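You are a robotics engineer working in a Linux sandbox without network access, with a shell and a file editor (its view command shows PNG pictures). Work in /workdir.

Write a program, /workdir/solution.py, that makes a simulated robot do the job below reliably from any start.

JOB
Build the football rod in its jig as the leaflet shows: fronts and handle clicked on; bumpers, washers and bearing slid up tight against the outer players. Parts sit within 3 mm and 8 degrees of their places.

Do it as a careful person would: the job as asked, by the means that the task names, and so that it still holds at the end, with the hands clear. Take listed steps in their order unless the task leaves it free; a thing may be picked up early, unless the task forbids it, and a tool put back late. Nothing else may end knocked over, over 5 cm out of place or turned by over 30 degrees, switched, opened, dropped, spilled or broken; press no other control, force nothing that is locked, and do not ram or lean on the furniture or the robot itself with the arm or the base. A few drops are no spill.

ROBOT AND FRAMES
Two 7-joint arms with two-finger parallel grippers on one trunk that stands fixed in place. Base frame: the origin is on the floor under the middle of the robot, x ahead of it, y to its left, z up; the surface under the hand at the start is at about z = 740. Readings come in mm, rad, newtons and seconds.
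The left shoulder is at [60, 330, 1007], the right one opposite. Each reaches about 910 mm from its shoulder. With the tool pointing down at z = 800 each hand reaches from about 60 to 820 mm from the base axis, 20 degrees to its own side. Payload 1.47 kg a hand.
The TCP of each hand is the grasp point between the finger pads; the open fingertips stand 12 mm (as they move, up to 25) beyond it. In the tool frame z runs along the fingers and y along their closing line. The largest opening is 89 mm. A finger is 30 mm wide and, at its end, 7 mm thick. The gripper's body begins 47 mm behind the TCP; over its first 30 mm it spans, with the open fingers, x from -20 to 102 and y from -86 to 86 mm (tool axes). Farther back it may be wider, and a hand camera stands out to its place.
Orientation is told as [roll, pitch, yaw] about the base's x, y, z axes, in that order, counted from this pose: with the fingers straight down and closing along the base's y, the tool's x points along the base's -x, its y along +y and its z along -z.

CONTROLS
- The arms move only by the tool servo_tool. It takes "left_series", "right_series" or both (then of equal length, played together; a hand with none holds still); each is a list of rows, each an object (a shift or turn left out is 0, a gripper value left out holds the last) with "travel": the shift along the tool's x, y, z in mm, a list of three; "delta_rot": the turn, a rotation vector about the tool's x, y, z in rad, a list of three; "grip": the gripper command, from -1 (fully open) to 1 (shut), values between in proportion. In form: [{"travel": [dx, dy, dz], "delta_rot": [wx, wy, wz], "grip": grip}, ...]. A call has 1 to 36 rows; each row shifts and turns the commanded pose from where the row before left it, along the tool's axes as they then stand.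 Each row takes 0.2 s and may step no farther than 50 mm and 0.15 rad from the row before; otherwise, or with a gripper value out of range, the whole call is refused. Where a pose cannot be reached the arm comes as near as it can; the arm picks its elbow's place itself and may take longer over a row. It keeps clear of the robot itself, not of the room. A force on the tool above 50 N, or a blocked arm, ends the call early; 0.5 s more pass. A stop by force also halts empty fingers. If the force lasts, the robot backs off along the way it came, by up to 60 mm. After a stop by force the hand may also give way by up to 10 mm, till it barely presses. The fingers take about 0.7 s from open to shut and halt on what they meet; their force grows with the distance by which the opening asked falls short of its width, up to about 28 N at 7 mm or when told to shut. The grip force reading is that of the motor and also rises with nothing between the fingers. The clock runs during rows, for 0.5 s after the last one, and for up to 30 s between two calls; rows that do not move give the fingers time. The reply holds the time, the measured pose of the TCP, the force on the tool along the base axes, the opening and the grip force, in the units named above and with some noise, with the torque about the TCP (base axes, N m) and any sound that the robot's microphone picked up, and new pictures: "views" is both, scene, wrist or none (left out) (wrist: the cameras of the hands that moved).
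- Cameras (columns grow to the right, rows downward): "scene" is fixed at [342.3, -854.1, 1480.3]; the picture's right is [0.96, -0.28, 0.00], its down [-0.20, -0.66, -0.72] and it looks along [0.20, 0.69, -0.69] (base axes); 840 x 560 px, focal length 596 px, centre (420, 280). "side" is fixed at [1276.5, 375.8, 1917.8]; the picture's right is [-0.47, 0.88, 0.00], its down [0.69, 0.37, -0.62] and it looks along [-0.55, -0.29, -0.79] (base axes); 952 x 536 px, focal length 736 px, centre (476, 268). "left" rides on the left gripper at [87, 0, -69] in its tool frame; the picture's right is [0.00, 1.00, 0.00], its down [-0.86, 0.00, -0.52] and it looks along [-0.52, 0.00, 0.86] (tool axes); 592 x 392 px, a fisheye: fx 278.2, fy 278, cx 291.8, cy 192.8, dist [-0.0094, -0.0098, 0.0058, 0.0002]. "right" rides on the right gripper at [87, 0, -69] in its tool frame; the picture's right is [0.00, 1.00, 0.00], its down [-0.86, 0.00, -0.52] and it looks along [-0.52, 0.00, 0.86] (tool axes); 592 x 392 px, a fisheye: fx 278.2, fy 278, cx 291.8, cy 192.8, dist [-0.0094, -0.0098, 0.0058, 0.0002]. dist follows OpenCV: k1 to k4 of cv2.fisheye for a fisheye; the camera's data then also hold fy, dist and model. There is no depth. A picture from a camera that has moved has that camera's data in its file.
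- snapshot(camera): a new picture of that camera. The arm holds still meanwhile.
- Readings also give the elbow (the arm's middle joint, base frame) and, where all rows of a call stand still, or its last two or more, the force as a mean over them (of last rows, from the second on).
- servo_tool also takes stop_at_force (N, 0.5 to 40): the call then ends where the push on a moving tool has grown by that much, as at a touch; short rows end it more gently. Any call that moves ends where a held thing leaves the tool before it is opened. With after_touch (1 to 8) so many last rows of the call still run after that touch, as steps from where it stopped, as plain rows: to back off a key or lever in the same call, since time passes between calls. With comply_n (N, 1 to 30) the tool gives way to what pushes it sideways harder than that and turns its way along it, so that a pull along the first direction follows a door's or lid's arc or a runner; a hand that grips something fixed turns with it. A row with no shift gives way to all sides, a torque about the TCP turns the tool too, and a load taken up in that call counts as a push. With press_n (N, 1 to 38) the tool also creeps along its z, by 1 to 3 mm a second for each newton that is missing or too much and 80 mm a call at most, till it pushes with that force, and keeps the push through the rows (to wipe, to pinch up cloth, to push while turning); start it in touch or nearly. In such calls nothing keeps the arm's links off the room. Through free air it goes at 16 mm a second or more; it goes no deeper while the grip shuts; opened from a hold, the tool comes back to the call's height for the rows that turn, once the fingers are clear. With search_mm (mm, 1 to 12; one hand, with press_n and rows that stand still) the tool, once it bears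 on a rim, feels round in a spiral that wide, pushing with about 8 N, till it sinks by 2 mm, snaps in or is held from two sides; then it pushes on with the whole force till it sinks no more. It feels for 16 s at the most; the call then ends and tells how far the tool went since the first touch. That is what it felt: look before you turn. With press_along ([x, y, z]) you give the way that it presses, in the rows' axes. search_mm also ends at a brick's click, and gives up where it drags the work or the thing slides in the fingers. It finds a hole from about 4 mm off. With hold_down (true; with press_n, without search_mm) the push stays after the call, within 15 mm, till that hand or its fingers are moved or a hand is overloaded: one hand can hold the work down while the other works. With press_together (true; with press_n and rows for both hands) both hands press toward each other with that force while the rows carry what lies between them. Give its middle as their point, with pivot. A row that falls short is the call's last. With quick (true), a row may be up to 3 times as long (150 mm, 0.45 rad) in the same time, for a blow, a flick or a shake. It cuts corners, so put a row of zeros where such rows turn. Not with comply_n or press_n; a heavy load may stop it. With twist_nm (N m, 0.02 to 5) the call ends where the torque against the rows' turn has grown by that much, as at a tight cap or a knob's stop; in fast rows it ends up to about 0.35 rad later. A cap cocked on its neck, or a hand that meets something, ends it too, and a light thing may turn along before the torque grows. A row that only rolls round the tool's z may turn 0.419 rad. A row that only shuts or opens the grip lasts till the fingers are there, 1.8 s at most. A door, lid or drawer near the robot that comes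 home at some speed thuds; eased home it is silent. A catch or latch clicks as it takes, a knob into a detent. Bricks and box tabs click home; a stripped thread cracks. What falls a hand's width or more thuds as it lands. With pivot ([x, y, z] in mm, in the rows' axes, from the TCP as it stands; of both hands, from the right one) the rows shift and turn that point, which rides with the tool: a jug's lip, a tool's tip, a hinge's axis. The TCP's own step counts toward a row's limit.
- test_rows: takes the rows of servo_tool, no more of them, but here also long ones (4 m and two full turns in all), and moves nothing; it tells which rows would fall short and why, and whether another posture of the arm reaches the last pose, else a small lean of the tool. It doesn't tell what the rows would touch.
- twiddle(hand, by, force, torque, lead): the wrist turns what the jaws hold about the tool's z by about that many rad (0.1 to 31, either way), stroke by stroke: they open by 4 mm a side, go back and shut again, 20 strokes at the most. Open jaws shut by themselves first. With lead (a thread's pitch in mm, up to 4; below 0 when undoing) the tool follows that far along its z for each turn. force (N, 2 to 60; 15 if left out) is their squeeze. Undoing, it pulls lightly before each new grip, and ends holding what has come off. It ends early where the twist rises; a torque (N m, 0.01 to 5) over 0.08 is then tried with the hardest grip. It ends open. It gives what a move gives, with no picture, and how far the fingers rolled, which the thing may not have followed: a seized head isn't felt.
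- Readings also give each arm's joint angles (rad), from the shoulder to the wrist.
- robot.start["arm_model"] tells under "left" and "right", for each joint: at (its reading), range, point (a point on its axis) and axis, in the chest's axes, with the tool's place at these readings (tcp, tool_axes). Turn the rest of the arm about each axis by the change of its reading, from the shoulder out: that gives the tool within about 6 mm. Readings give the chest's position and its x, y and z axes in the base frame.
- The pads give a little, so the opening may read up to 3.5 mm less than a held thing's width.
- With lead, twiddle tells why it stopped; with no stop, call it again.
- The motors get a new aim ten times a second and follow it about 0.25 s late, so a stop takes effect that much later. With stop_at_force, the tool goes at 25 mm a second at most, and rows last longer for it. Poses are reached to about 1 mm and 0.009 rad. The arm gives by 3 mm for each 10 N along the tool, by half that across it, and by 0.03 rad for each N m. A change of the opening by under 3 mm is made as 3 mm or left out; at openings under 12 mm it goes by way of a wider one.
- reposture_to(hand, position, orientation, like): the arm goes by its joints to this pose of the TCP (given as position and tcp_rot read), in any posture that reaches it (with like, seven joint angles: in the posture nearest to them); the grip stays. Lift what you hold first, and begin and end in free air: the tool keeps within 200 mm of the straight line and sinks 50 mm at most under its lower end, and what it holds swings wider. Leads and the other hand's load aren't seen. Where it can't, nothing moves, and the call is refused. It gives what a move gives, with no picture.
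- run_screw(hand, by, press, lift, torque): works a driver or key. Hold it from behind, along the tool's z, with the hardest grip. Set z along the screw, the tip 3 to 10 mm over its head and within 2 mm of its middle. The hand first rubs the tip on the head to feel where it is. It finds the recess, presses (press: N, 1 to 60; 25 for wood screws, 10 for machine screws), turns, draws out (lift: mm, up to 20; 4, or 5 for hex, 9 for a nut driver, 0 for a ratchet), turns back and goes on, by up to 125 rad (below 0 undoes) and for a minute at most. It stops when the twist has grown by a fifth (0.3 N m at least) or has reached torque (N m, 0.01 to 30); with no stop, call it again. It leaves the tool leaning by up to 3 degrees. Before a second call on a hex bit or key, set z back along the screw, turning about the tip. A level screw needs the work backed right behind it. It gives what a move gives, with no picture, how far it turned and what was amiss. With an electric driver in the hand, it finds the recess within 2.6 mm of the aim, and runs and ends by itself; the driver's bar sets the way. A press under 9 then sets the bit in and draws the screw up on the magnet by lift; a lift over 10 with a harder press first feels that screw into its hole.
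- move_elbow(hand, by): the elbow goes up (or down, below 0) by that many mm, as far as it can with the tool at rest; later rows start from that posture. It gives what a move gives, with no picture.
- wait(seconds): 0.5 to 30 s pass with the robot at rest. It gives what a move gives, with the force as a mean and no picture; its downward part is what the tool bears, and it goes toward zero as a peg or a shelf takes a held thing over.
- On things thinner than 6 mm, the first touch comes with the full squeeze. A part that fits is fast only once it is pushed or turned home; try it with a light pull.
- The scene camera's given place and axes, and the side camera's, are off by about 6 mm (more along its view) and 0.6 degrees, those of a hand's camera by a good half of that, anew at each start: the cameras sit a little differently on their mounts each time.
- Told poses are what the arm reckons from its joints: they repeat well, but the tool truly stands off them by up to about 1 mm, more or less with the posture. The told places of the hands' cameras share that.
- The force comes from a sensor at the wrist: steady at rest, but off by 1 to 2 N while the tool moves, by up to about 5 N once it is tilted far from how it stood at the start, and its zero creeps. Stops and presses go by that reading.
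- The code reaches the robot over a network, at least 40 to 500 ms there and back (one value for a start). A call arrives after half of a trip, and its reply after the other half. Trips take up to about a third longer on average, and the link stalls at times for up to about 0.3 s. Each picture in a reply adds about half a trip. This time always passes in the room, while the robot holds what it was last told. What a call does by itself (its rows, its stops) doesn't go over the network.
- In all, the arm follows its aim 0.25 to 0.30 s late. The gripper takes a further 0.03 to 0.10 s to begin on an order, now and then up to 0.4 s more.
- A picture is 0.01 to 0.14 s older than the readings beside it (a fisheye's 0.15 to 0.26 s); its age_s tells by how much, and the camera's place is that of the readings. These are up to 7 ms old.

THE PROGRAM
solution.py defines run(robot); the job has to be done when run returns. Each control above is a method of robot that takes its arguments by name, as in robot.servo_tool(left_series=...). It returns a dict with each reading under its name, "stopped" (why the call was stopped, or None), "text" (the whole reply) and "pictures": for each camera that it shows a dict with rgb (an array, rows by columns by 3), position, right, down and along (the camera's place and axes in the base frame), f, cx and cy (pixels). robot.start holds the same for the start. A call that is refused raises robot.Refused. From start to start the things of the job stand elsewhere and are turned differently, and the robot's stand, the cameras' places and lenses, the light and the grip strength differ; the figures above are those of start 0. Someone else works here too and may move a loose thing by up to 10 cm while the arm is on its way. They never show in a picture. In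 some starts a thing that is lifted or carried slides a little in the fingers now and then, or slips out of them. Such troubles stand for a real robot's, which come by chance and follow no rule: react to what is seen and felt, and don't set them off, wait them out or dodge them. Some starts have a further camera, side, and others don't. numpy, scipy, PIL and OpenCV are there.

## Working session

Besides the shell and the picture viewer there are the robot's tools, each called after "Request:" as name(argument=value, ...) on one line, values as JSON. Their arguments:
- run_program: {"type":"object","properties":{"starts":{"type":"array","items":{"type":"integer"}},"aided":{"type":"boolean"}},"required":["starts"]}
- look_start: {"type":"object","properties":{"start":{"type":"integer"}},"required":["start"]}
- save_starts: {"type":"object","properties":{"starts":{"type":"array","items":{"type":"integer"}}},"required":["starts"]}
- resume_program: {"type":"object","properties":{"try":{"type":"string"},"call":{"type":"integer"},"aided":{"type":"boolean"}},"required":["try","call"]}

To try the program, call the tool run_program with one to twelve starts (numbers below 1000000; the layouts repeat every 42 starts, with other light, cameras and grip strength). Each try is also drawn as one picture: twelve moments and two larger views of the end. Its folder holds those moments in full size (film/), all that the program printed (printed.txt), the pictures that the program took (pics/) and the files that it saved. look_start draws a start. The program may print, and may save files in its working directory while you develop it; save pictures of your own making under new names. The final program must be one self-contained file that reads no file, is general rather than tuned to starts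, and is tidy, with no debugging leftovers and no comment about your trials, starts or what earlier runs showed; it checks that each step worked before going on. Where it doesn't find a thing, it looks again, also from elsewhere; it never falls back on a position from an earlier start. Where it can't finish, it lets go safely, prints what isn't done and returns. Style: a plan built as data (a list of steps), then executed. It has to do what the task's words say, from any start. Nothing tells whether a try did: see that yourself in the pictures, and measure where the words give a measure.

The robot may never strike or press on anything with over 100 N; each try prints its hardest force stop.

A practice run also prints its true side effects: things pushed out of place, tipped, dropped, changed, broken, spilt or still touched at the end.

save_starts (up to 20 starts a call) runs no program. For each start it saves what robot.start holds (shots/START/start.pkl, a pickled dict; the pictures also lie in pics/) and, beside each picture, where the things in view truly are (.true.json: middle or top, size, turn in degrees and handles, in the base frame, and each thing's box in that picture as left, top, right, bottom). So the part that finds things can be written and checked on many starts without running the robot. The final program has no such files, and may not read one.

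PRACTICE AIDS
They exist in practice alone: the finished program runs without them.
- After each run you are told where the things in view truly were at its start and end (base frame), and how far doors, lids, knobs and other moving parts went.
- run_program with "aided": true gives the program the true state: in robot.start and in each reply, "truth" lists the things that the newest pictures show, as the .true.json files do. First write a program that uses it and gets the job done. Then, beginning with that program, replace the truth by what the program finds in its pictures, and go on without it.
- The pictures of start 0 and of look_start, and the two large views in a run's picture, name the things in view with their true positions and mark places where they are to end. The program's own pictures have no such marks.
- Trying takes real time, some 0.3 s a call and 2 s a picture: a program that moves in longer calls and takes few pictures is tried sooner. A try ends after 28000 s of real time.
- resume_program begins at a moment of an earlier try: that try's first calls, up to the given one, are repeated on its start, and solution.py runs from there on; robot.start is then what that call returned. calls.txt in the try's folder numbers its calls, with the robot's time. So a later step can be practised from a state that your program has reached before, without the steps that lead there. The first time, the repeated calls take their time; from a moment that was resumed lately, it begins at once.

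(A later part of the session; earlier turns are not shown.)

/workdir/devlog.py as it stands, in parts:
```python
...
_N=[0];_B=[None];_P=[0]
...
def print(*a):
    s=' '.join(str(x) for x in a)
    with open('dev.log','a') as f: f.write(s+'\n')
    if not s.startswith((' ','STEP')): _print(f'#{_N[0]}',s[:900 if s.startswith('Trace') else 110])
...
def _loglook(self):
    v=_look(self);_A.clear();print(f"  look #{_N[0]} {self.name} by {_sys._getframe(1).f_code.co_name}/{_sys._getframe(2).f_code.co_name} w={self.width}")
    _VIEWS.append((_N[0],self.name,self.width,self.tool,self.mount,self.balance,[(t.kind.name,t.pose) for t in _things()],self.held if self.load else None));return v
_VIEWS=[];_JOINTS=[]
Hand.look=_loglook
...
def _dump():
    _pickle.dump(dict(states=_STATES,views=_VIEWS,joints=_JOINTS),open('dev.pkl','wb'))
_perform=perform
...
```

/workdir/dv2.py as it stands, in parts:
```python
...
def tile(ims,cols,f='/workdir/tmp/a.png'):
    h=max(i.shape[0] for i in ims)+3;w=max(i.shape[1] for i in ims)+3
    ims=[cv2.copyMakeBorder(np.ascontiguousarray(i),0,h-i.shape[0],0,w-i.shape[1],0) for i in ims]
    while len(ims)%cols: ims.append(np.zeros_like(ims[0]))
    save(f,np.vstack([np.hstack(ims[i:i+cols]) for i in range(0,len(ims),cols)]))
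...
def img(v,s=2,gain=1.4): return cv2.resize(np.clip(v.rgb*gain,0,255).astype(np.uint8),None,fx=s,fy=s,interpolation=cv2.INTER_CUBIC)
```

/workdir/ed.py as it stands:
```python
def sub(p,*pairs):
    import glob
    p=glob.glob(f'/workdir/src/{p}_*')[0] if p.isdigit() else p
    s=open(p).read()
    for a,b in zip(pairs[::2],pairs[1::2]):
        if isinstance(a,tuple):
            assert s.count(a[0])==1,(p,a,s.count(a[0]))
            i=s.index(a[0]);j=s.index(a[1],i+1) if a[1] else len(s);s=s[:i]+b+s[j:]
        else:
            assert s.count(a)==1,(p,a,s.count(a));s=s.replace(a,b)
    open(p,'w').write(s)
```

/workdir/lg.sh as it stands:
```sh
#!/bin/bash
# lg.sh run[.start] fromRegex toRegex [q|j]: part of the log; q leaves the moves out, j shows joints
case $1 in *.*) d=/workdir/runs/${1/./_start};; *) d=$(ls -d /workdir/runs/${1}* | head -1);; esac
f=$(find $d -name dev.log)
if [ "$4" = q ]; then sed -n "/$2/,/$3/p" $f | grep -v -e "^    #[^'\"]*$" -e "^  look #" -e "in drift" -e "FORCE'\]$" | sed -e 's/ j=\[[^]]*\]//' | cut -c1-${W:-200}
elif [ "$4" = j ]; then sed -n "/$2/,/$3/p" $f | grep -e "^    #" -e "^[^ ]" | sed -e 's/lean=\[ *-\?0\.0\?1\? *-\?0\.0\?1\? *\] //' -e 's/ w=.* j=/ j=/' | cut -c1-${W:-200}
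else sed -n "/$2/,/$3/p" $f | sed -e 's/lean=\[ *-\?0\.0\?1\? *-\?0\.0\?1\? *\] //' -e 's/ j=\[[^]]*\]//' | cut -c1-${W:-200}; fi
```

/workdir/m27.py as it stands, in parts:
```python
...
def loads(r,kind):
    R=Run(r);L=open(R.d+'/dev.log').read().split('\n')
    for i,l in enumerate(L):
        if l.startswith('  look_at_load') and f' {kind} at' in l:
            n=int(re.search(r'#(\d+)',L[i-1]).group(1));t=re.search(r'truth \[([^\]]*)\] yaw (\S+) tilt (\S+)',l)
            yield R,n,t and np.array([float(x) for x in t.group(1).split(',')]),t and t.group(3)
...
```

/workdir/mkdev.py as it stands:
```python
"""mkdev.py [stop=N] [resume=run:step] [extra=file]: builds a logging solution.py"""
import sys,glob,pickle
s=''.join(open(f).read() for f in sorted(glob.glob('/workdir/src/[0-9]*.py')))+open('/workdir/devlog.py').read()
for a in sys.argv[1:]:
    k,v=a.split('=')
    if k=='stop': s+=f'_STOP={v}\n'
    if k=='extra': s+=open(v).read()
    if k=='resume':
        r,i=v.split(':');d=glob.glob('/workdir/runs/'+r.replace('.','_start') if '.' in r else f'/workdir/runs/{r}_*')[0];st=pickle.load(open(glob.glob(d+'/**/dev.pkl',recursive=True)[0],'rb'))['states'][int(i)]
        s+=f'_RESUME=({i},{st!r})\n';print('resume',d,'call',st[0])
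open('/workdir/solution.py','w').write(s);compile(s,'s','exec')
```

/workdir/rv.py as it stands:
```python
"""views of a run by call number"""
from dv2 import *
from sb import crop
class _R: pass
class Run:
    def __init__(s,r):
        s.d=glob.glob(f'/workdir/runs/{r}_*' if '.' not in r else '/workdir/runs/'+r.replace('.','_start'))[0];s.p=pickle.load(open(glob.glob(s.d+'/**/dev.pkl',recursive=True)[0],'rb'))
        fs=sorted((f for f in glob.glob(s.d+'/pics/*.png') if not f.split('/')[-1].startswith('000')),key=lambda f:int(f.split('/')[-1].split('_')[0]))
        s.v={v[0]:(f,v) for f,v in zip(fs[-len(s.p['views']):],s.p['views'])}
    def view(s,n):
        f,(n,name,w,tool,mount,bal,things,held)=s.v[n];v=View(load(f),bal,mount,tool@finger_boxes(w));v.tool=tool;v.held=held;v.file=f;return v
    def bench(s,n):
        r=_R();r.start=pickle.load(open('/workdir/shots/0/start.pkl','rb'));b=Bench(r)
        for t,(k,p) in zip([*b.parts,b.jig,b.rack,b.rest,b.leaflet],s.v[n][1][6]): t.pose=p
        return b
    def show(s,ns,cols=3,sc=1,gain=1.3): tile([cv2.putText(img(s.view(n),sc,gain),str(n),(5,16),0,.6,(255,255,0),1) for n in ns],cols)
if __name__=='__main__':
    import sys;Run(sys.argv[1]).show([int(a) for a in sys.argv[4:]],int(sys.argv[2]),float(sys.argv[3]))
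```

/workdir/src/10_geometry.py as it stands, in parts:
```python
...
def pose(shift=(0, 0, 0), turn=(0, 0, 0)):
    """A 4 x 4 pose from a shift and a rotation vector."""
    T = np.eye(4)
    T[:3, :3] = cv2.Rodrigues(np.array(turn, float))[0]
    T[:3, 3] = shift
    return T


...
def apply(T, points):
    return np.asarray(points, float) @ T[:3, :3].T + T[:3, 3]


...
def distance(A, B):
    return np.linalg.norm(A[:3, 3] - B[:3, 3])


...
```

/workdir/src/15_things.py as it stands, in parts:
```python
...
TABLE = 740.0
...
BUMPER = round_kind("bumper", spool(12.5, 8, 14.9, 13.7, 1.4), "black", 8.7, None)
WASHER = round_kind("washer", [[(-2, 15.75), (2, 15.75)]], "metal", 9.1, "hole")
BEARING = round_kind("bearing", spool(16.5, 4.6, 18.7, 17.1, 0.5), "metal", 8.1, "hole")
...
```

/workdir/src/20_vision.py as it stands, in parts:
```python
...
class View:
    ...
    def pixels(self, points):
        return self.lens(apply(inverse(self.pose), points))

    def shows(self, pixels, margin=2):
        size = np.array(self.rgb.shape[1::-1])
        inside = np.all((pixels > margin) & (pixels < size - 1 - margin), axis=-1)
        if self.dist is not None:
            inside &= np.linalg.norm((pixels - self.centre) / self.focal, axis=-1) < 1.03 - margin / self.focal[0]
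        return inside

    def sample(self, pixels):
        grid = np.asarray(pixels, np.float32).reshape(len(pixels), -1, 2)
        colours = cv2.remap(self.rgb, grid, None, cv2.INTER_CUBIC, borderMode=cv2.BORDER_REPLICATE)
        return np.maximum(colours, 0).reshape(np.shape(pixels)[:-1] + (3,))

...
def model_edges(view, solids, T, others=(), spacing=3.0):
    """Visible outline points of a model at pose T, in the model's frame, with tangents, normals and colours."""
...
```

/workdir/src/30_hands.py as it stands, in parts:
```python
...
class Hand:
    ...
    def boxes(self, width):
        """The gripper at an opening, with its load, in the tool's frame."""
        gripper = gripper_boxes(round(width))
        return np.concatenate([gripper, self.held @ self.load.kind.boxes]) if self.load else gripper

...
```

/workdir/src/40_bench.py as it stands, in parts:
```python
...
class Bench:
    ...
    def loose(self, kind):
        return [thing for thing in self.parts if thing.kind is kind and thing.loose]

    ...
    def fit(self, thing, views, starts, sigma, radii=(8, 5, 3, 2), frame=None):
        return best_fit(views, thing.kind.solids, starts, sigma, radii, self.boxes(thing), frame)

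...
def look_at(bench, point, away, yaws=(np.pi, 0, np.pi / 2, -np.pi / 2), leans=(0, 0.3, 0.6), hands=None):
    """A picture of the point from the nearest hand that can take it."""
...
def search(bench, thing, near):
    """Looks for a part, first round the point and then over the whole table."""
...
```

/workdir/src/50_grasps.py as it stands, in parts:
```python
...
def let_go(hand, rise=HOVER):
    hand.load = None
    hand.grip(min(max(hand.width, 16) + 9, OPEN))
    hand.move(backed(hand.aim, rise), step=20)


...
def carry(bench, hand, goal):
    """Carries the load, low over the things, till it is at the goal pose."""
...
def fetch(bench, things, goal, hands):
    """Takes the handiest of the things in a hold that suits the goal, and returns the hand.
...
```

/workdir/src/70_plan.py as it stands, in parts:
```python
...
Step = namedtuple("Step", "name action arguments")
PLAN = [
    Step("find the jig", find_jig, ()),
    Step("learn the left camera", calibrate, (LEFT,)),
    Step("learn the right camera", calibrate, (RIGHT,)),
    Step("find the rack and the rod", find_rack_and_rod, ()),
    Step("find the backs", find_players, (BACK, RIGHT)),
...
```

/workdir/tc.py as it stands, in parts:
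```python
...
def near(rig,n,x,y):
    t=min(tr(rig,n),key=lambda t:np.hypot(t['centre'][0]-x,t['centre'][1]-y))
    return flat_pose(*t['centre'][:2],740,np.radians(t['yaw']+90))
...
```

```bash
cd /workdir && W=170 ./lg.sh 019.2 "STEP 19" "Not done" | grep -v -e "scan in" -e swing | head -40;  W=170 ./lg.sh 019.2 "STEP 8" "STEP 9" q | head -20
```

```text
STEP 19 see that the right side is still tight after call 523 t=965 cpu=83
    #524 966s r n=3  p=[546.1 -392.0 980.0] yaw=-1.57 lean=[ 0.02 -0.  ] w=40.9 g=0.0 F=[0.7 -0.6 -0.5] 
    #526 971s r n=3  p=[507.8 -161.2 869.1] yaw=3.14 w=59.7 g=0.0 F=[0.0 -0.8 -0.3] 
  look #527 right by look_at/gap_of w=59.7
  fit jig in drift a=0.98/121 d=[ 0.9  0.1 -0. ] [-0.  0. -0.] at [534.1  85.2 740.3] 
  gap_of: 0.6 best 0.89 n=1 truth [547.0, -163.0, 795.0] yaw 4.0 tilt 90 err [-2.7 -0.1  1.3]
STEP 20 see that the left side is still tight after call 527 t=971 cpu=83
    #528 973s r n=3  p=[507.6 -162.3 979.8] yaw=3.14 w=59.7 g=0.0 F=[0.1 -0.3 -0.7] 
    #530 978s r n=1  p=[330.2 -479.3 980.1] yaw=-1.57 w=59.7 g=0.2 F=[0.4 -0.3 -0.3] 
    #532 982s l n=3  p=[513.4 314.2 868.1] yaw=3.14 w=59.7 g=0.0 F=[0.3 -1.1 0.2] 
  look #533 left by look_at/gap_of w=59.7
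  fit jig in drift a=0.85/126 d=[-2.8  0.4  0.2] [ 0.  -0.   0.1] at [530.4  85.5 740.5] 
  gap_of: 1.5 best 0.94 n=1 truth [545.0, 316.0, 795.0] yaw 0.0 tilt 90 err [ 4.1 -0.5  1.3]
    #534 986s l n=14  p=[550.0 336.4 860.3] yaw=1.56 w=20.9 g=0.1 F=[0.3 -0.9 0.3] 
    #535 988s l n=2  p=[549.4 336.7 835.0] yaw=1.56 w=20.9 g=0.2 F=[0.1 -0.9 0.5] 
    #536 988s l n=1  p=[549.4 336.7 835.3] yaw=1.56 w=20.9 g=0.0 F=[0.0 -1.2 0.4] 
    #537 989s l n=1  p=[549.2 336.4 834.3] yaw=1.56 w=20.9 g=0.0 F=[0.0 -0.8 0.3] 
    #538 991s l n=4 saf p=[549.6 336.8 824.8] yaw=1.56 w=20.9 g=0.0 F=[0.1 -0.9 0.2] ['stopped in row 4 (left hand): FORCE']
    #539 992s l n=1  p=[548.6 336.4 869.2] yaw=1.56 w=20.9 g=0.0 F=[0.0 -0.7 0.2] 
see that the left side is still tight: the fingers did not get astride the rod
    #540 995s l n=13  p=[512.6 315.9 868.0] yaw=3.14 w=59.7 g=0.1 F=[0.5 -0.8 0.4] 
  look #541 left by look_at/gap_of w=59.7
  fit jig in drift a=0.89/128 d=[-2.8 -0.3  0.2] [ 0.  -0.   0.1] at [530.4  84.8 740.5] 
  gap_of: 1.5 best 0.95 n=1 truth [546.0, 316.0, 795.0] yaw 0.0 tilt 90 err [ 3.1 -0.6  1.3]
    #542 997s l n=3  p=[512.4 315.2 979.7] yaw=3.14 w=59.7 g=0.0 F=[0.2 -0.9 0.1] 
    #544 1001s l n=1  p=[330.1 480.0 979.8] yaw=1.58 w=59.7 g=0.1 F=[0.3 -0.9 0.2] 
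The football rod is built.
STEP 8 lay the right back in its nest after call 74 t=158 cpu=23
  plan_grasp: right back [ 629. -251.] cost 0.39 tool [ 8.  0. 27.] [ 0. -0.  0.] yaw 3.1 open 48.0
  fit back in refit a=0.05/190 d=[-1.2  0.6  0. ] [-0.  -0.  -0.5] at [ 627.5 -250.1  740. ] truth [662.0, -293.0, 748.0] yaw -144.0 tilt 0 err [-34.5  42.9  -1. ]
  scan in search [(0.89, 662.0, -293.0), (0.86, 665.0, -293.0), (0.63, 665.0, -287.0), (0.6, 662.0, -287.0)] 1.3s
  examine: back at [ 662.1 -292.8  740.3] x[ 0.58 -0.81 -0.  ] y[ 0.81  0.58 -0.  ] truth [662.0, -293.0, 748.0] yaw -144.0 tilt 0 err [ 0.1  0.2 -0.7] (2s)
lay the right back in its nest: the back is not where it was
  plan_grasp: right back [ 662. -293.] cost 0.41 tool [ 8.  0. 27.] [ 0. -0.  0.] yaw 3.1 open 48.0
  fit back in refit a=0.92/198 d=[0.1 0.2 0.1] [0.  0.  0.2] at [ 662.2 -292.6  740.4] truth [662.0, -293.0, 748.0] yaw -144.0 tilt 0 err [ 0.2  0.4 -0.6]
  look_at_load: [0.7  0.84 0.83] in tool [-6.6 -1.1 24.8] back at [532.  -99.5 800.6] x[ 1. -0.  0.] y[0. 1. 0.] truth [531.0, -100.0, 807.0] yaw -90.0 tilt 0 err [1.  0.
  lower: high 0.6
  fit back in check_half a=0.78/207 d=[0.6 0.4 0.4] [ 0.1 -0.3 -0. ] at [532.1 -99.2 782.8] truth [532.0, -99.0, 789.0] yaw -90.0 tilt 0 err [ 0.  -0.2  0.8]
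STEP 9 lay the rod over the pins after call 101 t=207 cpu=29
```

```bash
cd /workdir && f(){ echo == $1 $2; W=150 ./lg.sh $1 "STEP $2" "STEP $(($2+1))" | grep -e plan_grasp -e look_at_load: -e "^    #" | awk '/plan_grasp/{print} /look_at_load/{n=0;s=$0} {a[n++]=$0} END{print s;for(i=1;i<n;i++) if(a[i]~/w=2[6-9]/&&a[i]!~/n=1 /)print a[i]}' | sed -e 's/yaw=.* w=/w=/' -e "s/\['stopped.*/S/" | head -${3:-16}; }; f 019.2 14 24; f 019.4 14; f 019.12 14; f 019.4 13 12; f 019.6 13 12
```

```text
== 019.2 14
  plan_grasp: right bumper [652. 182.] cost 1.73 tool [-0. -2. 21.] [ 0.7 -0.   0. ] yaw -1.6 open 44.0
  plan_grasp: right bumper [ 518. -389.] cost 0.83 tool [  0. -13.  15.] [ 0.2 -0.   0. ] yaw -1.6 open 44.0
  plan_grasp: right bumper [ 503. -382.] cost 0.36 tool [ 0. -9. 16.] [ 0.2 -0.   0. ] yaw -1.6 open 44.0
  plan_grasp: right bumper [ 529. -398.] cost 1.20 tool [  0. -20.   3.] [ 0.9 -0.   0. ] yaw -1.6 open 44.0
  look_at_load: [0.96 0.96 0.97] in tool [ 8.8 -0.6 17.6] bumper at [ 541.1 -430.5  795.9] x[ 1.   -0.01  0.01] y[0.01 1.   0.  ] truth [542.0, -431.0
    #351 655s r n=7 saf p=[544.9 -416.5 800.1] w=29.6 g=7.0 F=[0.0 0.3 -0.1] 
    #352 656s r n=2  p=[545.2 -414.3 799.8] w=29.9 g=7.3 F=[-0.1 0.8 -0.1] 
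    #353 657s r n=3 saf p=[545.2 -408.4 799.7] w=29.9 g=8.0 F=[0.0 0.6 -0.1] 
    #354 659s r n=8 saf p=[545.3 -393.2 800.4] w=29.9 g=8.0 F=[0.2 0.6 -0.8] 
    #355 662s r n=8 saf p=[546.1 -355.8 800.1] w=29.9 g=7.3 F=[0.0 0.4 -0.7] 
    #356 664s r n=8 saf p=[546.4 -310.6 800.3] w=29.9 g=8.0 F=[-0.1 0.8 -0.7] 
    #357 667s r n=8 saf p=[546.8 -266.7 800.8] w=29.9 g=8.1 F=[-1.1 -1.5 -2.3] 
    #358 669s r n=8 saf p=[546.9 -221.3 800.3] w=29.9 g=7.7 F=[-2.1 -1.0 -0.4] 
    #359 672s r n=8 saf p=[547.5 -176.2 800.2] w=29.9 g=7.7 F=[-2.9 -1.7 0.1] 
    #360 674s r n=8 saf p=[546.8 -149.7 800.2] w=29.9 g=7.5 F=[-1.4 -0.3 -0.9] 
    #361 675s r n=2  p=[546.5 -149.2 800.2] w=29.9 g=8.0 F=[-2.6 -1.0 0.3] 
    #362 677s r n=2  p=[547.0 -148.5 800.0] w=29.9 g=7.8 F=[-4.8 -4.1 0.6] 
    #365 680s r n=2  p=[546.8 -148.4 800.3] w=29.9 g=7.6 F=[-1.8 -2.7 -1.4] 
== 019.4 14
  plan_grasp: right bumper [702. -42.] cost 0.31 tool [ 0. -6. 18.] [ 0. -0.  0.] yaw -1.6 open 44.0
  look_at_load: [0.7  0.88 0.88] in tool [ 5.8  0.4 18.2] bumper at [ 596.7 -579.5  793.3] x[ 1. -0. -0.] y[0. 1. 0.] truth [597.0, -581.0, 794.0] yaw
    #278 485s r n=7 saf p=[597.3 -554.7 812.6] w=28.9 g=4.2 F=[0.4 -0.9 0.0] 
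    #279 486s r n=2  p=[597.5 -551.9 812.5] w=28.9 g=4.0 F=[-0.3 -1.8 0.3] 
    #280 488s r n=4 saf p=[596.8 -544.7 813.5] w=29.6 g=6.9 F=[0.2 -1.3 0.2] 
    #281 490s r n=8 saf p=[597.0 -526.1 813.4] w=29.6 g=6.1 F=[0.2 -1.2 0.0] 
    #282 493s r n=8 saf p=[596.6 -481.2 813.5] w=29.6 g=5.8 F=[0.2 -1.0 -0.2] 
    #283 495s r n=8 saf p=[596.6 -436.8 812.9] w=29.6 g=6.4 F=[0.2 -1.1 -0.1] 
    #284 498s r n=8 saf p=[596.6 -391.4 812.8] w=29.6 g=6.3 F=[0.7 -1.2 0.5] 
    #285 500s r n=8 saf p=[597.1 -346.7 813.0] w=29.6 g=7.5 F=[-0.3 -0.5 0.7] 
    #286 503s r n=8 saf p=[596.7 -302.5 812.5] w=29.6 g=8.1 F=[-0.3 -2.7 2.1] 
    #287 505s r n=7 saf p=[596.7 -288.5 812.5] w=29.6 g=8.3 F=[0.2 -1.0 0.4] 
    #288 506s r n=2  p=[596.4 -286.9 812.7] w=29.6 g=8.3 F=[0.2 -1.1 0.1] 
    #289 507s r n=3 saf p=[597.0 -283.6 812.9] w=29.6 g=8.4 F=[0.9 -2.0 0.1] 
    #290 508s r n=2  p=[596.8 -283.4 812.9] w=29.6 g=8.0 F=[1.4 -5.0 -0.1] 
    #292 510s r n=2  p=[596.8 -283.7 812.9] w=29.6 g=8.0 F=[1.2 -3.7 -0.1] 
== 019.12 14
  plan_grasp: left bumper [688. 187.] cost 0.28 tool [ 0. -6. 18.] [ 0. -0.  0.] yaw -1.6 open 44.0
  plan_grasp: right bumper [403.  65.] cost 0.22 tool [ 0. -6. 18.] [ 0. -0.  0.] yaw -1.6 open 44.0
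  look_at_load: [0.89 0.9  0.88] in tool [ 6.6 -0.  18. ] bumper at [ 595.3 -378.2  797.2] x[ 1.   -0.01 -0.  ] y[ 0.01  1.   -0.  ] truth [595.0, -37
    #290 558s r n=7 saf p=[596.8 -353.9 814.0] w=28.4 g=2.3 F=[0.0 -0.5 -1.5] 
    #291 559s r n=2  p=[597.9 -351.1 813.8] w=28.4 g=2.1 F=[-0.3 0.2 -0.9] 
    #292 560s r n=4 saf p=[596.5 -343.7 813.8] w=28.8 g=4.1 F=[-0.1 -0.6 -1.9] 
    #293 563s r n=8 saf p=[598.1 -325.3 813.8] w=28.8 g=3.5 F=[-0.8 -0.2 -1.0] 
    #294 565s r n=8 saf p=[597.1 -279.8 814.1] w=28.8 g=3.7 F=[-0.1 0.4 -1.3] 
    #295 569s r n=8 saf p=[596.8 -236.0 814.3] w=28.8 g=4.2 F=[-0.3 1.1 -2.6] 
    #296 571s r n=8 saf p=[597.5 -191.6 814.1] w=28.8 g=3.8 F=[-0.8 -0.5 -2.7] 
    #297 574s r n=8 saf p=[597.5 -146.5 814.0] w=28.8 g=3.8 F=[0.1 0.1 -0.7] 
    #298 577s r n=8 saf p=[597.5 -101.8 813.8] w=28.8 g=3.9 F=[-2.3 -1.2 -0.4] 
    #299 579s r n=7 saf p=[597.4 -88.3 813.9] w=28.8 g=3.4 F=[-1.7 -0.9 -0.3] 
    #300 580s r n=2  p=[597.6 -86.1 814.0] w=28.8 g=3.4 F=[-1.7 -0.9 -0.5] 
    #301 582s r n=3 saf p=[597.4 -83.9 813.9] w=28.8 g=4.0 F=[-1.2 -0.6 -0.6] S
    #302 583s r n=2  p=[597.4 -83.9 814.0] w=28.8 g=3.5 F=[-3.0 -4.3 -0.3] 
== 019.4 13
  plan_grasp: left bumper [696.  23.] cost 0.31 tool [ 0. -6. 18.] [ 0. -0.  0.] yaw -1.6 open 44.0
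  plan_grasp: left bumper [702. -42.] cost 0.97 tool [  0. -10.  19.] [ 0.2 -0.   0. ] yaw -1.6 open 44.0
  look_at_load: [0.87 0.84 0.89] in tool [ 6.1  0.3 17.1] bumper at [595.2 229.2 794.6] x[-1. -0.  0.] y[ 0. -1. -0.] truth [596.0, 231.0, 794.0] yaw 
    #241 420s l n=7 saf p=[595.5 208.7 812.0] w=28.9 g=4.4 F=[-0.3 0.7 -0.1] S
    #242 421s l n=2  p=[595.0 208.5 812.1] w=28.9 g=4.4 F=[0.1 4.1 0.4] 
    #243 422s l n=2  p=[595.2 201.0 811.8] w=28.9 g=4.6 F=[-0.1 -1.7 0.8] 
    #244 424s l n=8 saf p=[595.3 194.0 812.0] w=29.6 g=7.1 F=[0.3 -0.4 0.4] S
    #245 425s l n=8 saf p=[595.4 194.0 812.0] w=29.6 g=6.6 F=[0.1 0.3 0.3] S
    #246 426s l n=2  p=[595.4 193.9 811.9] w=29.6 g=6.7 F=[-0.2 4.0 2.2] 
    #247 427s l n=2  p=[595.5 192.2 812.1] w=29.6 g=7.3 F=[-0.6 5.4 1.4] 
    #248 428s l n=3 saf p=[595.5 191.1 812.3] w=29.6 g=7.2 F=[-1.1 8.6 2.2] 
    #249 430s l n=2  p=[595.8 190.5 812.2] w=29.6 g=7.8 F=[-1.3 10.9 2.6] 
== 019.6 13
  plan_grasp: left bumper [680. 106.] cost 0.29 tool [ 0. -6. 18.] [ 0. -0.  0.] yaw -1.6 open 44.0
  plan_grasp: left bumper [681.  41.] cost 1.56 tool [ 0. -6. 22.] [-0.2 -0.   0. ] yaw -1.6 open 36.0
  look_at_load: [0.92 0.96 0.94] in tool [ 5.8 -0.1 17.1] bumper at [593.7 328.6 796.2] x[-1.  0.  0.] y[-0. -1. -0.] truth [593.0, 329.0, 796.0] yaw 
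    #264 436s l n=7 saf p=[596.7 302.3 813.1] w=29.6 g=8.2 F=[-0.2 -0.1 0.3] 
    #265 437s l n=2  p=[596.1 300.1 813.1] w=29.6 g=9.1 F=[0.2 0.0 -0.2] 
    #266 438s l n=3 saf p=[596.2 293.9 813.3] w=29.6 g=9.1 F=[0.0 0.6 -0.1] 
    #267 440s l n=8 saf p=[596.5 279.2 813.4] w=29.6 g=9.0 F=[-0.3 0.5 -0.5] 
    #268 442s l n=8 saf p=[596.6 258.7 813.4] w=29.6 g=8.5 F=[0.2 0.7 -0.9] 
    #269 443s l n=2  p=[596.3 256.8 813.3] w=29.6 g=8.2 F=[-0.1 0.5 -0.6] 
    #270 445s l n=3 saf p=[596.7 254.9 813.2] w=29.6 g=9.0 F=[-1.1 4.6 0.4] 
    #271 446s l n=3 saf p=[596.7 254.8 813.1] w=29.6 g=9.1 F=[-1.3 9.2 1.0] 
    #272 447s l n=3  p=[596.6 254.9 813.1] w=29.6 g=8.7 F=[0.5 5.1 -0.5] 
```

```bash
cd /workdir && python rv.py 019.12 2 0.8 360 378 368 382
```

```text
(no output)
```

View /workdir/tmp/a.png

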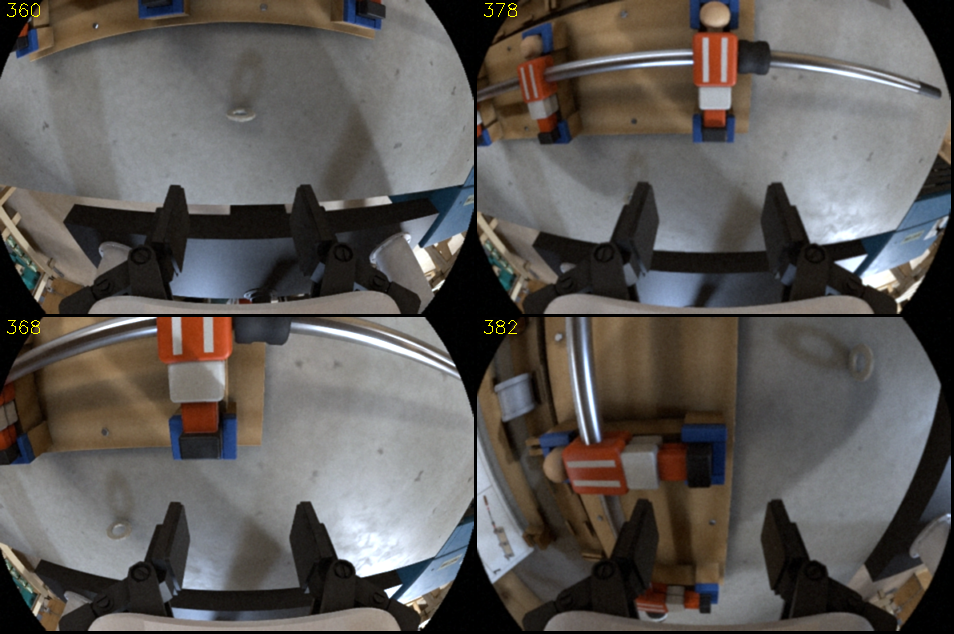

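```bash
cd /workdir && python - <<'EOF'
from ed import sub
sub('/workdir/devlog.py',"self.held if self.load else None));return v","self.held if self.load else None));_TRUTH[_N[0]]=self.rig.reading.get('truth');return v",
 "_VIEWS=[];","_VIEWS=[];_TRUTH={};","joints=_JOINTS)","joints=_JOINTS,truth=_TRUTH)")
EOF
cat > x_drop.py <<'EOF'

def _true(b,name,near):
    ts=[t for t in b.rig.reading.get('truth',[]) if t['name'].endswith(name)]
    return min(ts,key=lambda t:np.linalg.norm(np.array(t['centre'])[:2]-near[:2])) if ts else None
def _drop(bench,i,dx,dy,high,tilt):
    th=bench.fittings[i];j=bench.jig.pose[:3,3]
    goal=pose((j[0]+dx,j[1]+dy,TABLE+high+th.kind.radius),(tilt,0,0))
    goal=pose(goal[:3,3],np.pi*Z*(dy>0))@pose(turn=(tilt,0,0))
    try: h=fetch(bench,[th],goal,bench.rig.hands)
    except Trouble as t: print('drop failed',t);return
    carry(bench,h,goal);let_go(h);th.pose=None;th.loose=False;p=goal[:3,3]*(1,1,0)+TABLE*Z
    for yaws in ((np.pi,.8,-.8),(0,np.pi/2,-np.pi/2)):
        try: look_at(bench,p,260,yaws)
        except Trouble: pass
        t=_true(bench,th.kind.name,p)
    print('dropped',t and (t['name'],t['centre'],t['yaw'],t['tilt']))
    if t:
        for yaws in ((np.pi, 0, 0.8, -0.8), (np.pi / 2, -np.pi / 2, 2.4, -2.4)):
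            with suppress(Trouble): look_at(bench,np.array(t['centre'],float),170,yaws)
PLAN[6:]=[Step('drop',_drop,a) for a in ((0,0,370,35,0.3),(3,-25,-95,45,0.2),(1,-170,120,35,0.3),(4,-150,-150,35,0.2))]
_PLAN=list(PLAN)
EOF
python mkdev.py extra=x_drop.py
```

```text
(no output)
```

Request:
run_program(starts=[1,3,8,9,10,11,12,13], aided=true)

```text
start 1: the program ran to its end; ended at 211 s after 113 calls; force stops 0; side effects: none; picture: runs/020_start1/film.png
truly, at the start (base frame, mm): player back middle [659.0, -424.0, 747.0], turned 19.0 degrees; player back middle [516.0, -483.0, 747.0], turned 46.0 degrees; player back middle [472.0, -366.0, 747.0], turned -111.0 degrees; football rod middle [739.0, -96.0, 772.0], turned 179.0 degrees; rod washer middle [645.0, 147.0, 764.0], turned -179.0 degrees; rod bumper middle [646.0, 97.0, 763.0], turned -179.0 degrees; rod bumper middle [647.0, 32.0, 763.0], turned -179.0 degrees; rod washer middle [648.0, -18.0, 764.0], turned -179.0 degrees; rod bearing middle [649.0, -73.0, 767.0], turned -179.0 degrees; player front middle [628.0, 291.0, 747.0], turned 156.0 degrees; player front middle [414.0, 258.0, 747.0], turned -20.0 degrees; player front middle [592.0, 469.0, 747.0], turned -20.0 degrees; rod handle middle [651.0, -188.0, 764.0], turned -179.0 degrees; fittings rack middle [648.0, -43.0, 749.0], turned -89.0 degrees
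truly, at the end (base frame, mm): 
#51 dropped ('rod washer', [526.0, 377.0, 742.0], -92.0, 0)
#73 dropped None
#92 dropped None
#110 dropped None
#113 The football rod is built.

start 3: the program ran to its end; ended at 245 s after 121 calls; force stops 0; side effects: fb washer on the floor; picture: runs/020_start3/film.png
truly, at the start (base frame, mm): player back middle [431.0, -164.0, 747.0], turned 20.0 degrees; player back middle [695.0, -304.0, 747.0], turned -70.0 degrees; player back middle [326.0, -215.0, 747.0], turned -15.0 degrees; football rod middle [732.0, 43.0, 772.0], turned 179.0 degrees; rod washer middle [638.0, 186.0, 764.0], turned -175.0 degrees; rod bumper middle [642.0, 136.0, 763.0], turned -175.0 degrees; rod bumper middle [648.0, 71.0, 763.0], turned -175.0 degrees; rod washer middle [653.0, 22.0, 764.0], turned -175.0 degrees; rod bearing middle [658.0, -33.0, 767.0], turned -175.0 degrees; player front middle [368.0, 282.0, 747.0], turned -31.0 degrees; player front middle [628.0, 572.0, 747.0], turned -129.0 degrees; player front middle [623.0, 410.0, 747.0], turned 22.0 degrees; rod handle middle [667.0, -148.0, 764.0], turned -175.0 degrees; fittings rack middle [654.0, -3.0, 749.0], turned -85.0 degrees; rod rest middle [732.0, 43.0, 756.0], turned -91.0 degrees
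truly, at the end (base frame, mm): player back middle [431.0, -164.0, 747.0], turned 20.0 degrees; player back middle [695.0, -304.0, 747.0], turned -70.0 degrees; player back middle [326.0, -215.0, 747.0], turned -15.0 degrees; football rod middle [732.0, 43.0, 772.0], turned 179.0 degrees; rod washer middle [271.0, 1047.0, 16.0], turned 111.0 degrees; rod bumper middle [360.0, 144.0, 755.0], turned 180.0 degrees; rod bumper middle [649.0, 72.0, 763.0], turned -175.0 degrees; rod washer middle [511.0, -35.0, 754.0], turned 71.0 degrees; rod bearing middle [384.0, -20.0, 756.0], turned -91.0 degrees; player front middle [368.0, 282.0, 747.0], turned -31.0 degrees; player front middle [628.0, 572.0, 747.0], turned -129.0 degrees; player front middle [623.0, 410.0, 747.0], turned 22.0 degrees; rod handle middle [667.0, -148.0, 764.0], turned -175.0 degrees
#52 dropped ('rod washer', [653.0, 22.0, 764.0], -175.0, 90)
#73 dropped ('rod washer', [511.0, -35.0, 754.0], 71.0, 0)
#90 dropped ('rod bumper', [360.0, 144.0, 755.0], 180.0, 90)
#114 dropped ('rod bearing', [384.0, -20.0, 756.0], -91.0, 0)
#121 The football rod is built.

start 8: the program ran to its end; ended at 278 s after 118 calls; force stops 0; side effects: none; picture: runs/020_start8/film.png
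truly, at the start (base frame, mm): player back middle [382.0, -229.0, 747.0], turned -171.0 degrees; player back middle [586.0, -288.0, 747.0], turned -99.0 degrees; player back middle [530.0, -426.0, 747.0], turned 29.0 degrees; football rod middle [739.0, 52.0, 772.0], turned 180.0 degrees; rod washer middle [640.0, 222.0, 764.0], turned -175.0 degrees; rod bumper middle [645.0, 173.0, 763.0], turned -175.0 degrees; rod bumper middle [651.0, 108.0, 763.0], turned -175.0 degrees; rod washer middle [655.0, 58.0, 764.0], turned -175.0 degrees; rod bearing middle [661.0, 3.0, 767.0], turned -175.0 degrees; player front middle [360.0, 203.0, 747.0], turned 141.0 degrees; player front middle [610.0, 391.0, 747.0], turned 30.0 degrees; player front middle [469.0, 519.0, 747.0], turned 28.0 degrees; rod handle middle [671.0, -111.0, 764.0], turned -175.0 degrees; fittings rack middle [656.0, 33.0, 749.0], turned -85.0 degrees; rod rest middle [739.0, 52.0, 756.0], turned -90.0 degrees
truly, at the end (base frame, mm): player back middle [382.0, -229.0, 747.0], turned -171.0 degrees; player back middle [586.0, -288.0, 747.0], turned -99.0 degrees; player back middle [530.0, -426.0, 747.0], turned 29.0 degrees; football rod middle [739.0, 52.0, 772.0], turned 180.0 degrees; rod washer middle [529.0, 474.0, 742.0], turned -105.0 degrees; rod bumper middle [370.0, 199.0, 768.0], turned 178.0 degrees; rod bumper middle [651.0, 108.0, 763.0], turned -175.0 degrees; rod washer middle [626.0, -15.0, 746.0], turned -112.0 degrees; rod bearing middle [387.0, 8.0, 756.0], turned -111.0 degrees; player front middle [360.0, 203.0, 747.0], turned 141.0 degrees; player front middle [610.0, 391.0, 747.0], turned 30.0 degrees; player front middle [469.0, 519.0, 747.0], turned 28.0 degrees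; rod handle middle [671.0, -111.0, 764.0], turned -175.0 degrees
#52 dropped ('rod washer', [529.0, 474.0, 742.0], -105.0, 0)
#72 dropped ('rod washer', [626.0, -15.0, 746.0], -112.0, 15)
#90 dropped ('rod bumper', [370.0, 199.0, 768.0], 178.0, 90)
#111 dropped ('rod bearing', [387.0, 8.0, 756.0], -111.0, 0)
#118 The football rod is built.

start 9: the program ran to its end; ended at 256 s after 123 calls; force stops 0; side effects: none; picture: runs/020_start9/film.png
truly, at the start (base frame, mm): player back middle [602.0, -199.0, 747.0], turned -93.0 degrees; player back middle [681.0, -311.0, 747.0], turned -119.0 degrees; player back middle [469.0, -325.0, 747.0], turned 71.0 degrees; football rod middle [793.0, 14.0, 772.0], turned -180.0 degrees; rod washer middle [710.0, 217.0, 764.0], turned -177.0 degrees; rod bumper middle [713.0, 168.0, 763.0], turned -177.0 degrees; rod bumper middle [716.0, 103.0, 763.0], turned -177.0 degrees; rod washer middle [719.0, 53.0, 764.0], turned -177.0 degrees; rod bearing middle [723.0, -2.0, 767.0], turned -177.0 degrees; player front middle [442.0, 377.0, 747.0], turned 144.0 degrees; player front middle [688.0, 366.0, 747.0], turned -179.0 degrees; player front middle [427.0, 515.0, 747.0], turned 79.0 degrees; rod handle middle [729.0, -117.0, 764.0], turned -177.0 degrees; fittings rack middle [720.0, 28.0, 749.0], turned -87.0 degrees
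truly, at the end (base frame, mm): player back middle [602.0, -199.0, 747.0], turned -93.0 degrees; player back middle [681.0, -311.0, 747.0], turned -119.0 degrees; player back middle [469.0, -325.0, 747.0], turned 71.0 degrees; football rod middle [793.0, 14.0, 772.0], turned -180.0 degrees; rod washer middle [580.0, 490.0, 742.0], turned -35.0 degrees; rod bumper middle [336.0, 130.0, 755.0], turned -172.0 degrees; rod bumper middle [718.0, 103.0, 763.0], turned -177.0 degrees; rod washer middle [559.0, -45.0, 754.0], turned 87.0 degrees; rod bearing middle [431.0, -21.0, 756.0], turned -104.0 degrees; player front middle [442.0, 377.0, 747.0], turned 144.0 degrees; player front middle [688.0, 366.0, 747.0], turned -179.0 degrees; player front middle [427.0, 515.0, 747.0], turned 79.0 degrees; rod handle middle [730.0, -117.0, 764.0], turned -177.0 degrees
#53 dropped ('rod washer', [580.0, 490.0, 742.0], -35.0, 0)
#72 dropped ('rod washer', [559.0, -45.0, 754.0], 87.0, 0)
#93 dropped ('rod bumper', [336.0, 130.0, 755.0], -172.0, 90)
#116 dropped ('rod bearing', [431.0, -21.0, 756.0], -104.0, 0)
#123 The football rod is built.

start 10: the program ran to its end; ended at 255 s after 133 calls; force stops 0; side effects: fb washer on the floor; picture: runs/020_start10/film.png
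truly, at the start (base frame, mm): player back middle [643.0, -372.0, 747.0], turned 150.0 degrees; player back middle [560.0, -366.0, 747.0], turned 2.0 degrees; player back middle [346.0, -409.0, 747.0], turned 70.0 degrees; football rod middle [728.0, -36.0, 772.0], turned 178.0 degrees; rod washer middle [644.0, 156.0, 764.0], turned -179.0 degrees; rod bumper middle [645.0, 106.0, 763.0], turned -179.0 degrees; rod bumper middle [646.0, 41.0, 763.0], turned -179.0 degrees; rod washer middle [647.0, -9.0, 764.0], turned -179.0 degrees; rod bearing middle [648.0, -64.0, 767.0], turned -179.0 degrees; player front middle [538.0, 257.0, 747.0], turned 91.0 degrees; player front middle [561.0, 389.0, 747.0], turned -2.0 degrees; player front middle [434.0, 471.0, 747.0], turned -97.0 degrees; rod handle middle [650.0, -179.0, 764.0], turned -179.0 degrees; fittings rack middle [647.0, -34.0, 749.0], turned -89.0 degrees; rod rest middle [728.0, -36.0, 756.0], turned -92.0 degrees
truly, at the end (base frame, mm): player back middle [643.0, -372.0, 747.0], turned 150.0 degrees; player back middle [560.0, -366.0, 747.0], turned 2.0 degrees; player back middle [346.0, -409.0, 747.0], turned 70.0 degrees; football rod middle [728.0, -36.0, 772.0], turned 178.0 degrees; rod washer middle [529.0, 372.0, 742.0], turned -85.0 degrees; rod bumper middle [326.0, 50.0, 755.0], turned 163.0 degrees; rod bumper middle [647.0, 41.0, 763.0], turned -179.0 degrees; rod washer middle [561.0, -648.0, 2.0], turned -155.0 degrees; rod bearing middle [385.0, -118.0, 756.0], turned -99.0 degrees; player front middle [538.0, 257.0, 747.0], turned 91.0 degrees; player front middle [561.0, 389.0, 747.0], turned -2.0 degrees; player front middle [434.0, 471.0, 747.0], turned -97.0 degrees; rod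 handle middle [650.0, -179.0, 764.0], turned -179.0 degrees
#55 dropped ('rod washer', [529.0, 372.0, 742.0], -85.0, 0)
#78 dropped ('rod washer', [529.0, 372.0, 742.0], -85.0, 0)
#102 dropped ('rod bumper', [326.0, 50.0, 755.0], 163.0, 90)
#126 dropped ('rod bearing', [385.0, -118.0, 756.0], -99.0, 0)
#133 The football rod is built.

start 11: the program ran to its end; ended at 218 s after 116 calls; force stops 0; side effects: fb washer on the floor; picture: runs/020_start11/film.png
truly, at the start (base frame, mm): player back middle [444.0, -352.0, 747.0], turned -140.0 degrees; player back middle [647.0, -390.0, 747.0], turned 131.0 degrees; player back middle [338.0, -140.0, 747.0], turned 46.0 degrees; football rod middle [724.0, -17.0, 772.0], turned -179.0 degrees; rod washer middle [655.0, 163.0, 764.0], turned -178.0 degrees; rod bumper middle [656.0, 113.0, 763.0], turned -178.0 degrees; rod bumper middle [658.0, 48.0, 763.0], turned -178.0 degrees; rod washer middle [659.0, -2.0, 764.0], turned -178.0 degrees; rod bearing middle [661.0, -57.0, 767.0], turned -178.0 degrees; player front middle [722.0, 274.0, 747.0], turned 94.0 degrees; player front middle [510.0, 367.0, 747.0], turned -134.0 degrees; player front middle [647.0, 419.0, 747.0], turned 69.0 degrees; rod handle middle [664.0, -172.0, 764.0], turned -178.0 degrees; fittings rack middle [659.0, -27.0, 749.0], turned -88.0 degrees
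truly, at the end (base frame, mm): 
#52 dropped ('rod washer', [659.0, -2.0, 764.0], -178.0, 90)
#74 dropped None
#94 dropped None
#113 dropped None
#116 The football rod is built.

start 12: the program ran to its end; ended at 242 s after 108 calls; force stops 0; side effects: none; picture: runs/020_start12/film.png
truly, at the start (base frame, mm): player back middle [625.0, -381.0, 747.0], turned -58.0 degrees; player back middle [623.0, -215.0, 747.0], turned 101.0 degrees; player back middle [466.0, -107.0, 747.0], turned -110.0 degrees; football rod middle [778.0, 46.0, 772.0], turned -179.0 degrees; rod washer middle [682.0, 302.0, 764.0], turned -177.0 degrees; rod bumper middle [685.0, 252.0, 763.0], turned -177.0 degrees; rod bumper middle [688.0, 187.0, 763.0], turned -177.0 degrees; rod washer middle [690.0, 137.0, 764.0], turned -177.0 degrees; rod bearing middle [693.0, 82.0, 767.0], turned -177.0 degrees; player front middle [479.0, 437.0, 747.0], turned -171.0 degrees; player front middle [820.0, 518.0, 747.0], turned 172.0 degrees; player front middle [619.0, 560.0, 747.0], turned -124.0 degrees; rod handle middle [698.0, -33.0, 764.0], turned -177.0 degrees; fittings rack middle [690.0, 112.0, 749.0], turned -87.0 degrees
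truly, at the end (base frame, mm): 
#56 dropped ('rod washer', [582.0, 525.0, 742.0], -91.0, 180)
#75 dropped None
#89 dropped None
#105 dropped None
#108 The football rod is built.

start 13: the program ran to its end; ended at 233 s after 120 calls; force stops 0; side effects: none; picture: runs/020_start13/film.png
truly, at the start (base frame, mm): player back middle [459.0, -147.0, 747.0], turned -119.0 degrees; player back middle [659.0, -264.0, 747.0], turned 178.0 degrees; player back middle [576.0, -271.0, 747.0], turned -23.0 degrees; football rod middle [790.0, 100.0, 772.0], turned 179.0 degrees; rod washer middle [698.0, 219.0, 764.0], turned -178.0 degrees; rod bumper middle [699.0, 169.0, 763.0], turned -178.0 degrees; rod bumper middle [701.0, 104.0, 763.0], turned -178.0 degrees; rod washer middle [702.0, 54.0, 764.0], turned -178.0 degrees; rod bearing middle [704.0, -1.0, 767.0], turned -178.0 degrees; player front middle [613.0, 488.0, 747.0], turned 105.0 degrees; player front middle [643.0, 580.0, 747.0], turned -118.0 degrees; player front middle [556.0, 382.0, 747.0], turned 57.0 degrees; rod handle middle [707.0, -116.0, 764.0], turned -178.0 degrees; fittings rack middle [702.0, 29.0, 749.0], turned -88.0 degrees
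truly, at the end (base frame, mm): player back middle [459.0, -147.0, 747.0], turned -119.0 degrees; player back middle [659.0, -264.0, 747.0], turned 178.0 degrees; player back middle [576.0, -271.0, 747.0], turned -23.0 degrees; football rod middle [790.0, 100.0, 772.0], turned 179.0 degrees; rod washer middle [594.0, 473.0, 756.0], turned -86.0 degrees; rod bumper middle [415.0, 144.0, 755.0], turned 180.0 degrees; rod bumper middle [701.0, 104.0, 763.0], turned -178.0 degrees; rod washer middle [558.0, -47.0, 754.0], turned 67.0 degrees; rod bearing middle [430.0, -18.0, 756.0], turned -85.0 degrees; player front middle [613.0, 489.0, 747.0], turned 105.0 degrees; player front middle [643.0, 580.0, 747.0], turned -118.0 degrees; player front middle [556.0, 382.0, 747.0], turned 57.0 degrees; rod handle middle [707.0, -116.0, 764.0], turned -178.0 degrees
#52 dropped ('rod washer', [594.0, 473.0, 756.0], -86.0, 0)
#73 dropped ('rod washer', [558.0, -47.0, 754.0], 67.0, 0)
#93 dropped ('rod bumper', [415.0, 144.0, 755.0], 180.0, 90)
#113 dropped ('rod bearing', [430.0, -18.0, 756.0], -85.0, 0)
#120 The football rod is built.
```

```bash
cd /workdir && cat > m29.py <<'EOF'
from rv import *
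import re
def drops():
    """(Run, kind, truth entry, [look calls])"""
    for s in (1,3,8,9,10,11,12,13):
        R=Run(f'020.{s}');L=open(R.d+'/dev.log').read()
        for part,kind in zip(L.split('STEP ')[7:],(WASHER,WASHER,BUMPER,BEARING)):
            ns=[int(n) for n in re.findall(r'look #(\d+) \w+ by look_at/_drop',part)]
            m=re.search(r"dropped \('[^']*', \[([^\]]*)\], (\S+), (\d+)",part)
            yield R,s,kind,m and (np.array([float(x) for x in m.group(1).split(',')]),float(m.group(2)),int(m.group(3))),ns
if __name__=='__main__':
    ims=[]
    for R,s,kind,t,ns in drops():
        if kind is WASHER and t and len(ns)>=4 and t[2]!=90:
            for n in (ns[0],ns[2]):
                v=R.view(n);p=v.pixels(t[0]).astype(int);im=np.pad(img(v,1,1.2),((60,60),(60,60),(0,0)))[p[1]+20:p[1]+100,p[0]+20:p[0]+100]
                if im.shape[:2]==(80,80): ims.append(cv2.putText(cv2.resize(im,None,fx=1.5,fy=1.5),f'{s}:{n}',(2,12),0,.4,(255,255,0),1))
    tile(ims,8)
EOF
python m29.py
```

```text
(no output)
```

View /workdir/tmp/a.png

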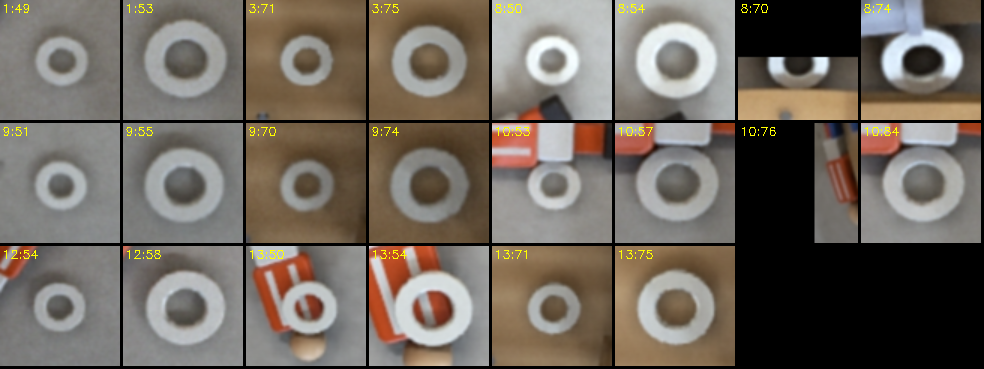

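```bash
cd /workdir && cat > m30.py <<'EOF'
from m27 import *
from m29 import drops
def inner(v,kind,T,others=()):
    p,t,n,c=model_edges(v,kind.solids,T,others)
    if not len(p): return None
    r=np.linalg.norm(apply(T,p)-v.eye,axis=1)/v.focal[0]
    q=v.sample(v.pixels(apply(T,p+n*(np.where(c=='hole',1.5,-1.5)*r)[:,None]))[:,None])[:,0]
    tot=q.sum(1)+25;w=(q[:,0]-q[:,2])/tot
    med=np.median(v.rgb[::4,::4].sum(-1)[v.shows(np.moveaxis(np.indices(v.rgb.shape[:2]),0,-1)[::4,::4,::-1])])+25
    return f"n={len(p)} total {np.percentile(tot,[10,50,90]).round()} med {med:.0f} warm {np.percentile(w,[10,50,90])}"
for kn,kind in (('washer',WASHER),('bearing',BEARING)):
  for r in ('016.3','016.5','016.7','019.4','019.2','019.12'):
    R=Run(r);L=open(R.d+'/dev.log').read().split('\n');seen=set()
    for i,l in enumerate(L):
        m=re.match(r'  look #(\d+) \w+ by (\S+)',l)
        if m and f' {kn} ' in L[i+1]+L[i+2]+' '+[x for x in L[:i] if x.startswith('STEP')][-1] and m.group(2).split('/')[0] in('take','look_at_load') and kn in [x for x in L[:i] if x.startswith('STEP')][-1] and m.group(2) not in seen:
            seen.add(m.group(2));n=int(m.group(1));v=R.view(n);b=R.bench(n);th=min((t for t in b.loose(kind) if t.pose is not None),key=lambda t:distance(t.pose,v.tool))
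            f=b.fit(th,[v],th.pose,(2,2,2,.02,.02,.02));print(kn[:4],r,n,m.group(2)[:4],f'{f.agreement:.2f}',inner(v,kind,f.pose,b.boxes(th)))
EOF
python m30.py
```

```text
wash 016.3 307 take 0.96 n=51 total [157. 228. 347.] med 214 warm [-0.    0.05  0.07]
wash 016.3 315 look 0.54 n=98 total [ 73. 328. 367.] med 235 warm [-0.01 -0.01  0.11]
wash 016.5 323 take 0.71 n=50 total [125. 151. 183.] med 168 warm [0.03 0.05 0.1 ]
wash 016.5 330 look 0.95 n=97 total [ 65. 188. 215.] med 222 warm [0.05 0.06 0.11]
wash 016.7 351 take 0.91 n=53 total [174. 239. 380.] med 228 warm [-0.02  0.06  0.08]
wash 016.7 356 look 0.91 n=98 total [ 80. 190. 223.] med 229 warm [0.05 0.06 0.1 ]
wash 019.4 304 take 0.88 n=49 total [191. 248. 319.] med 206 warm [0.01 0.05 0.07]
wash 019.4 312 look 0.95 n=103 total [ 74. 177. 202.] med 238 warm [0.05 0.07 0.15]
wash 019.2 376 take 0.85 n=52 total [165. 213. 243.] med 241 warm [0.04 0.06 0.09]
wash 019.2 382 look 0.43 n=98 total [118. 402. 473.] med 270 warm [-0.03 -0.02  0.04]
wash 019.12 317 take 0.90 n=52 total [255. 313. 358.] med 222 warm [0.   0.02 0.04]
wash 019.12 325 look 0.85 n=97 total [ 72. 374. 440.] med 230 warm [-0.01 -0.01  0.07]
wash 019.12 345 take 0.86 n=52 total [128. 194. 301.] med 203 warm [0.02 0.06 0.09]
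bear 016.3 369 take 0.88 n=100 total [118. 184. 318.] med 240 warm [-0.05 -0.01  0.03]
bear 016.3 377 look 0.89 n=134 total [ 69. 189. 232.] med 337 warm [-0.01  0.01  0.04]
bear 016.5 404 take 0.86 n=99 total [ 97. 178. 299.] med 233 warm [-0.06  0.    0.09]
bear 016.5 412 look 0.88 n=137 total [ 87. 186. 257.] med 333 warm [-0.04  0.    0.03]
bear 016.7 410 take 0.81 n=113 total [121. 206. 381.] med 265 warm [-0.06 -0.02  0.02]
bear 016.7 418 look 0.89 n=143 total [ 84. 210. 268.] med 384 warm [-0.03  0.01  0.03]
bear 019.4 375 take 0.91 n=99 total [ 89. 190. 338.] med 226 warm [-0.05  0.01  0.11]
bear 019.4 384 look 0.94 n=141 total [ 60. 214. 249.] med 377 warm [-0.05 -0.    0.04]
bear 019.2 442 take 0.96 n=112 total [172. 239. 287.] med 251 warm [-0.04 -0.01  0.02]
bear 019.2 449 look 0.91 n=142 total [103. 217. 281.] med 428 warm [-0.    0.02  0.08]
```

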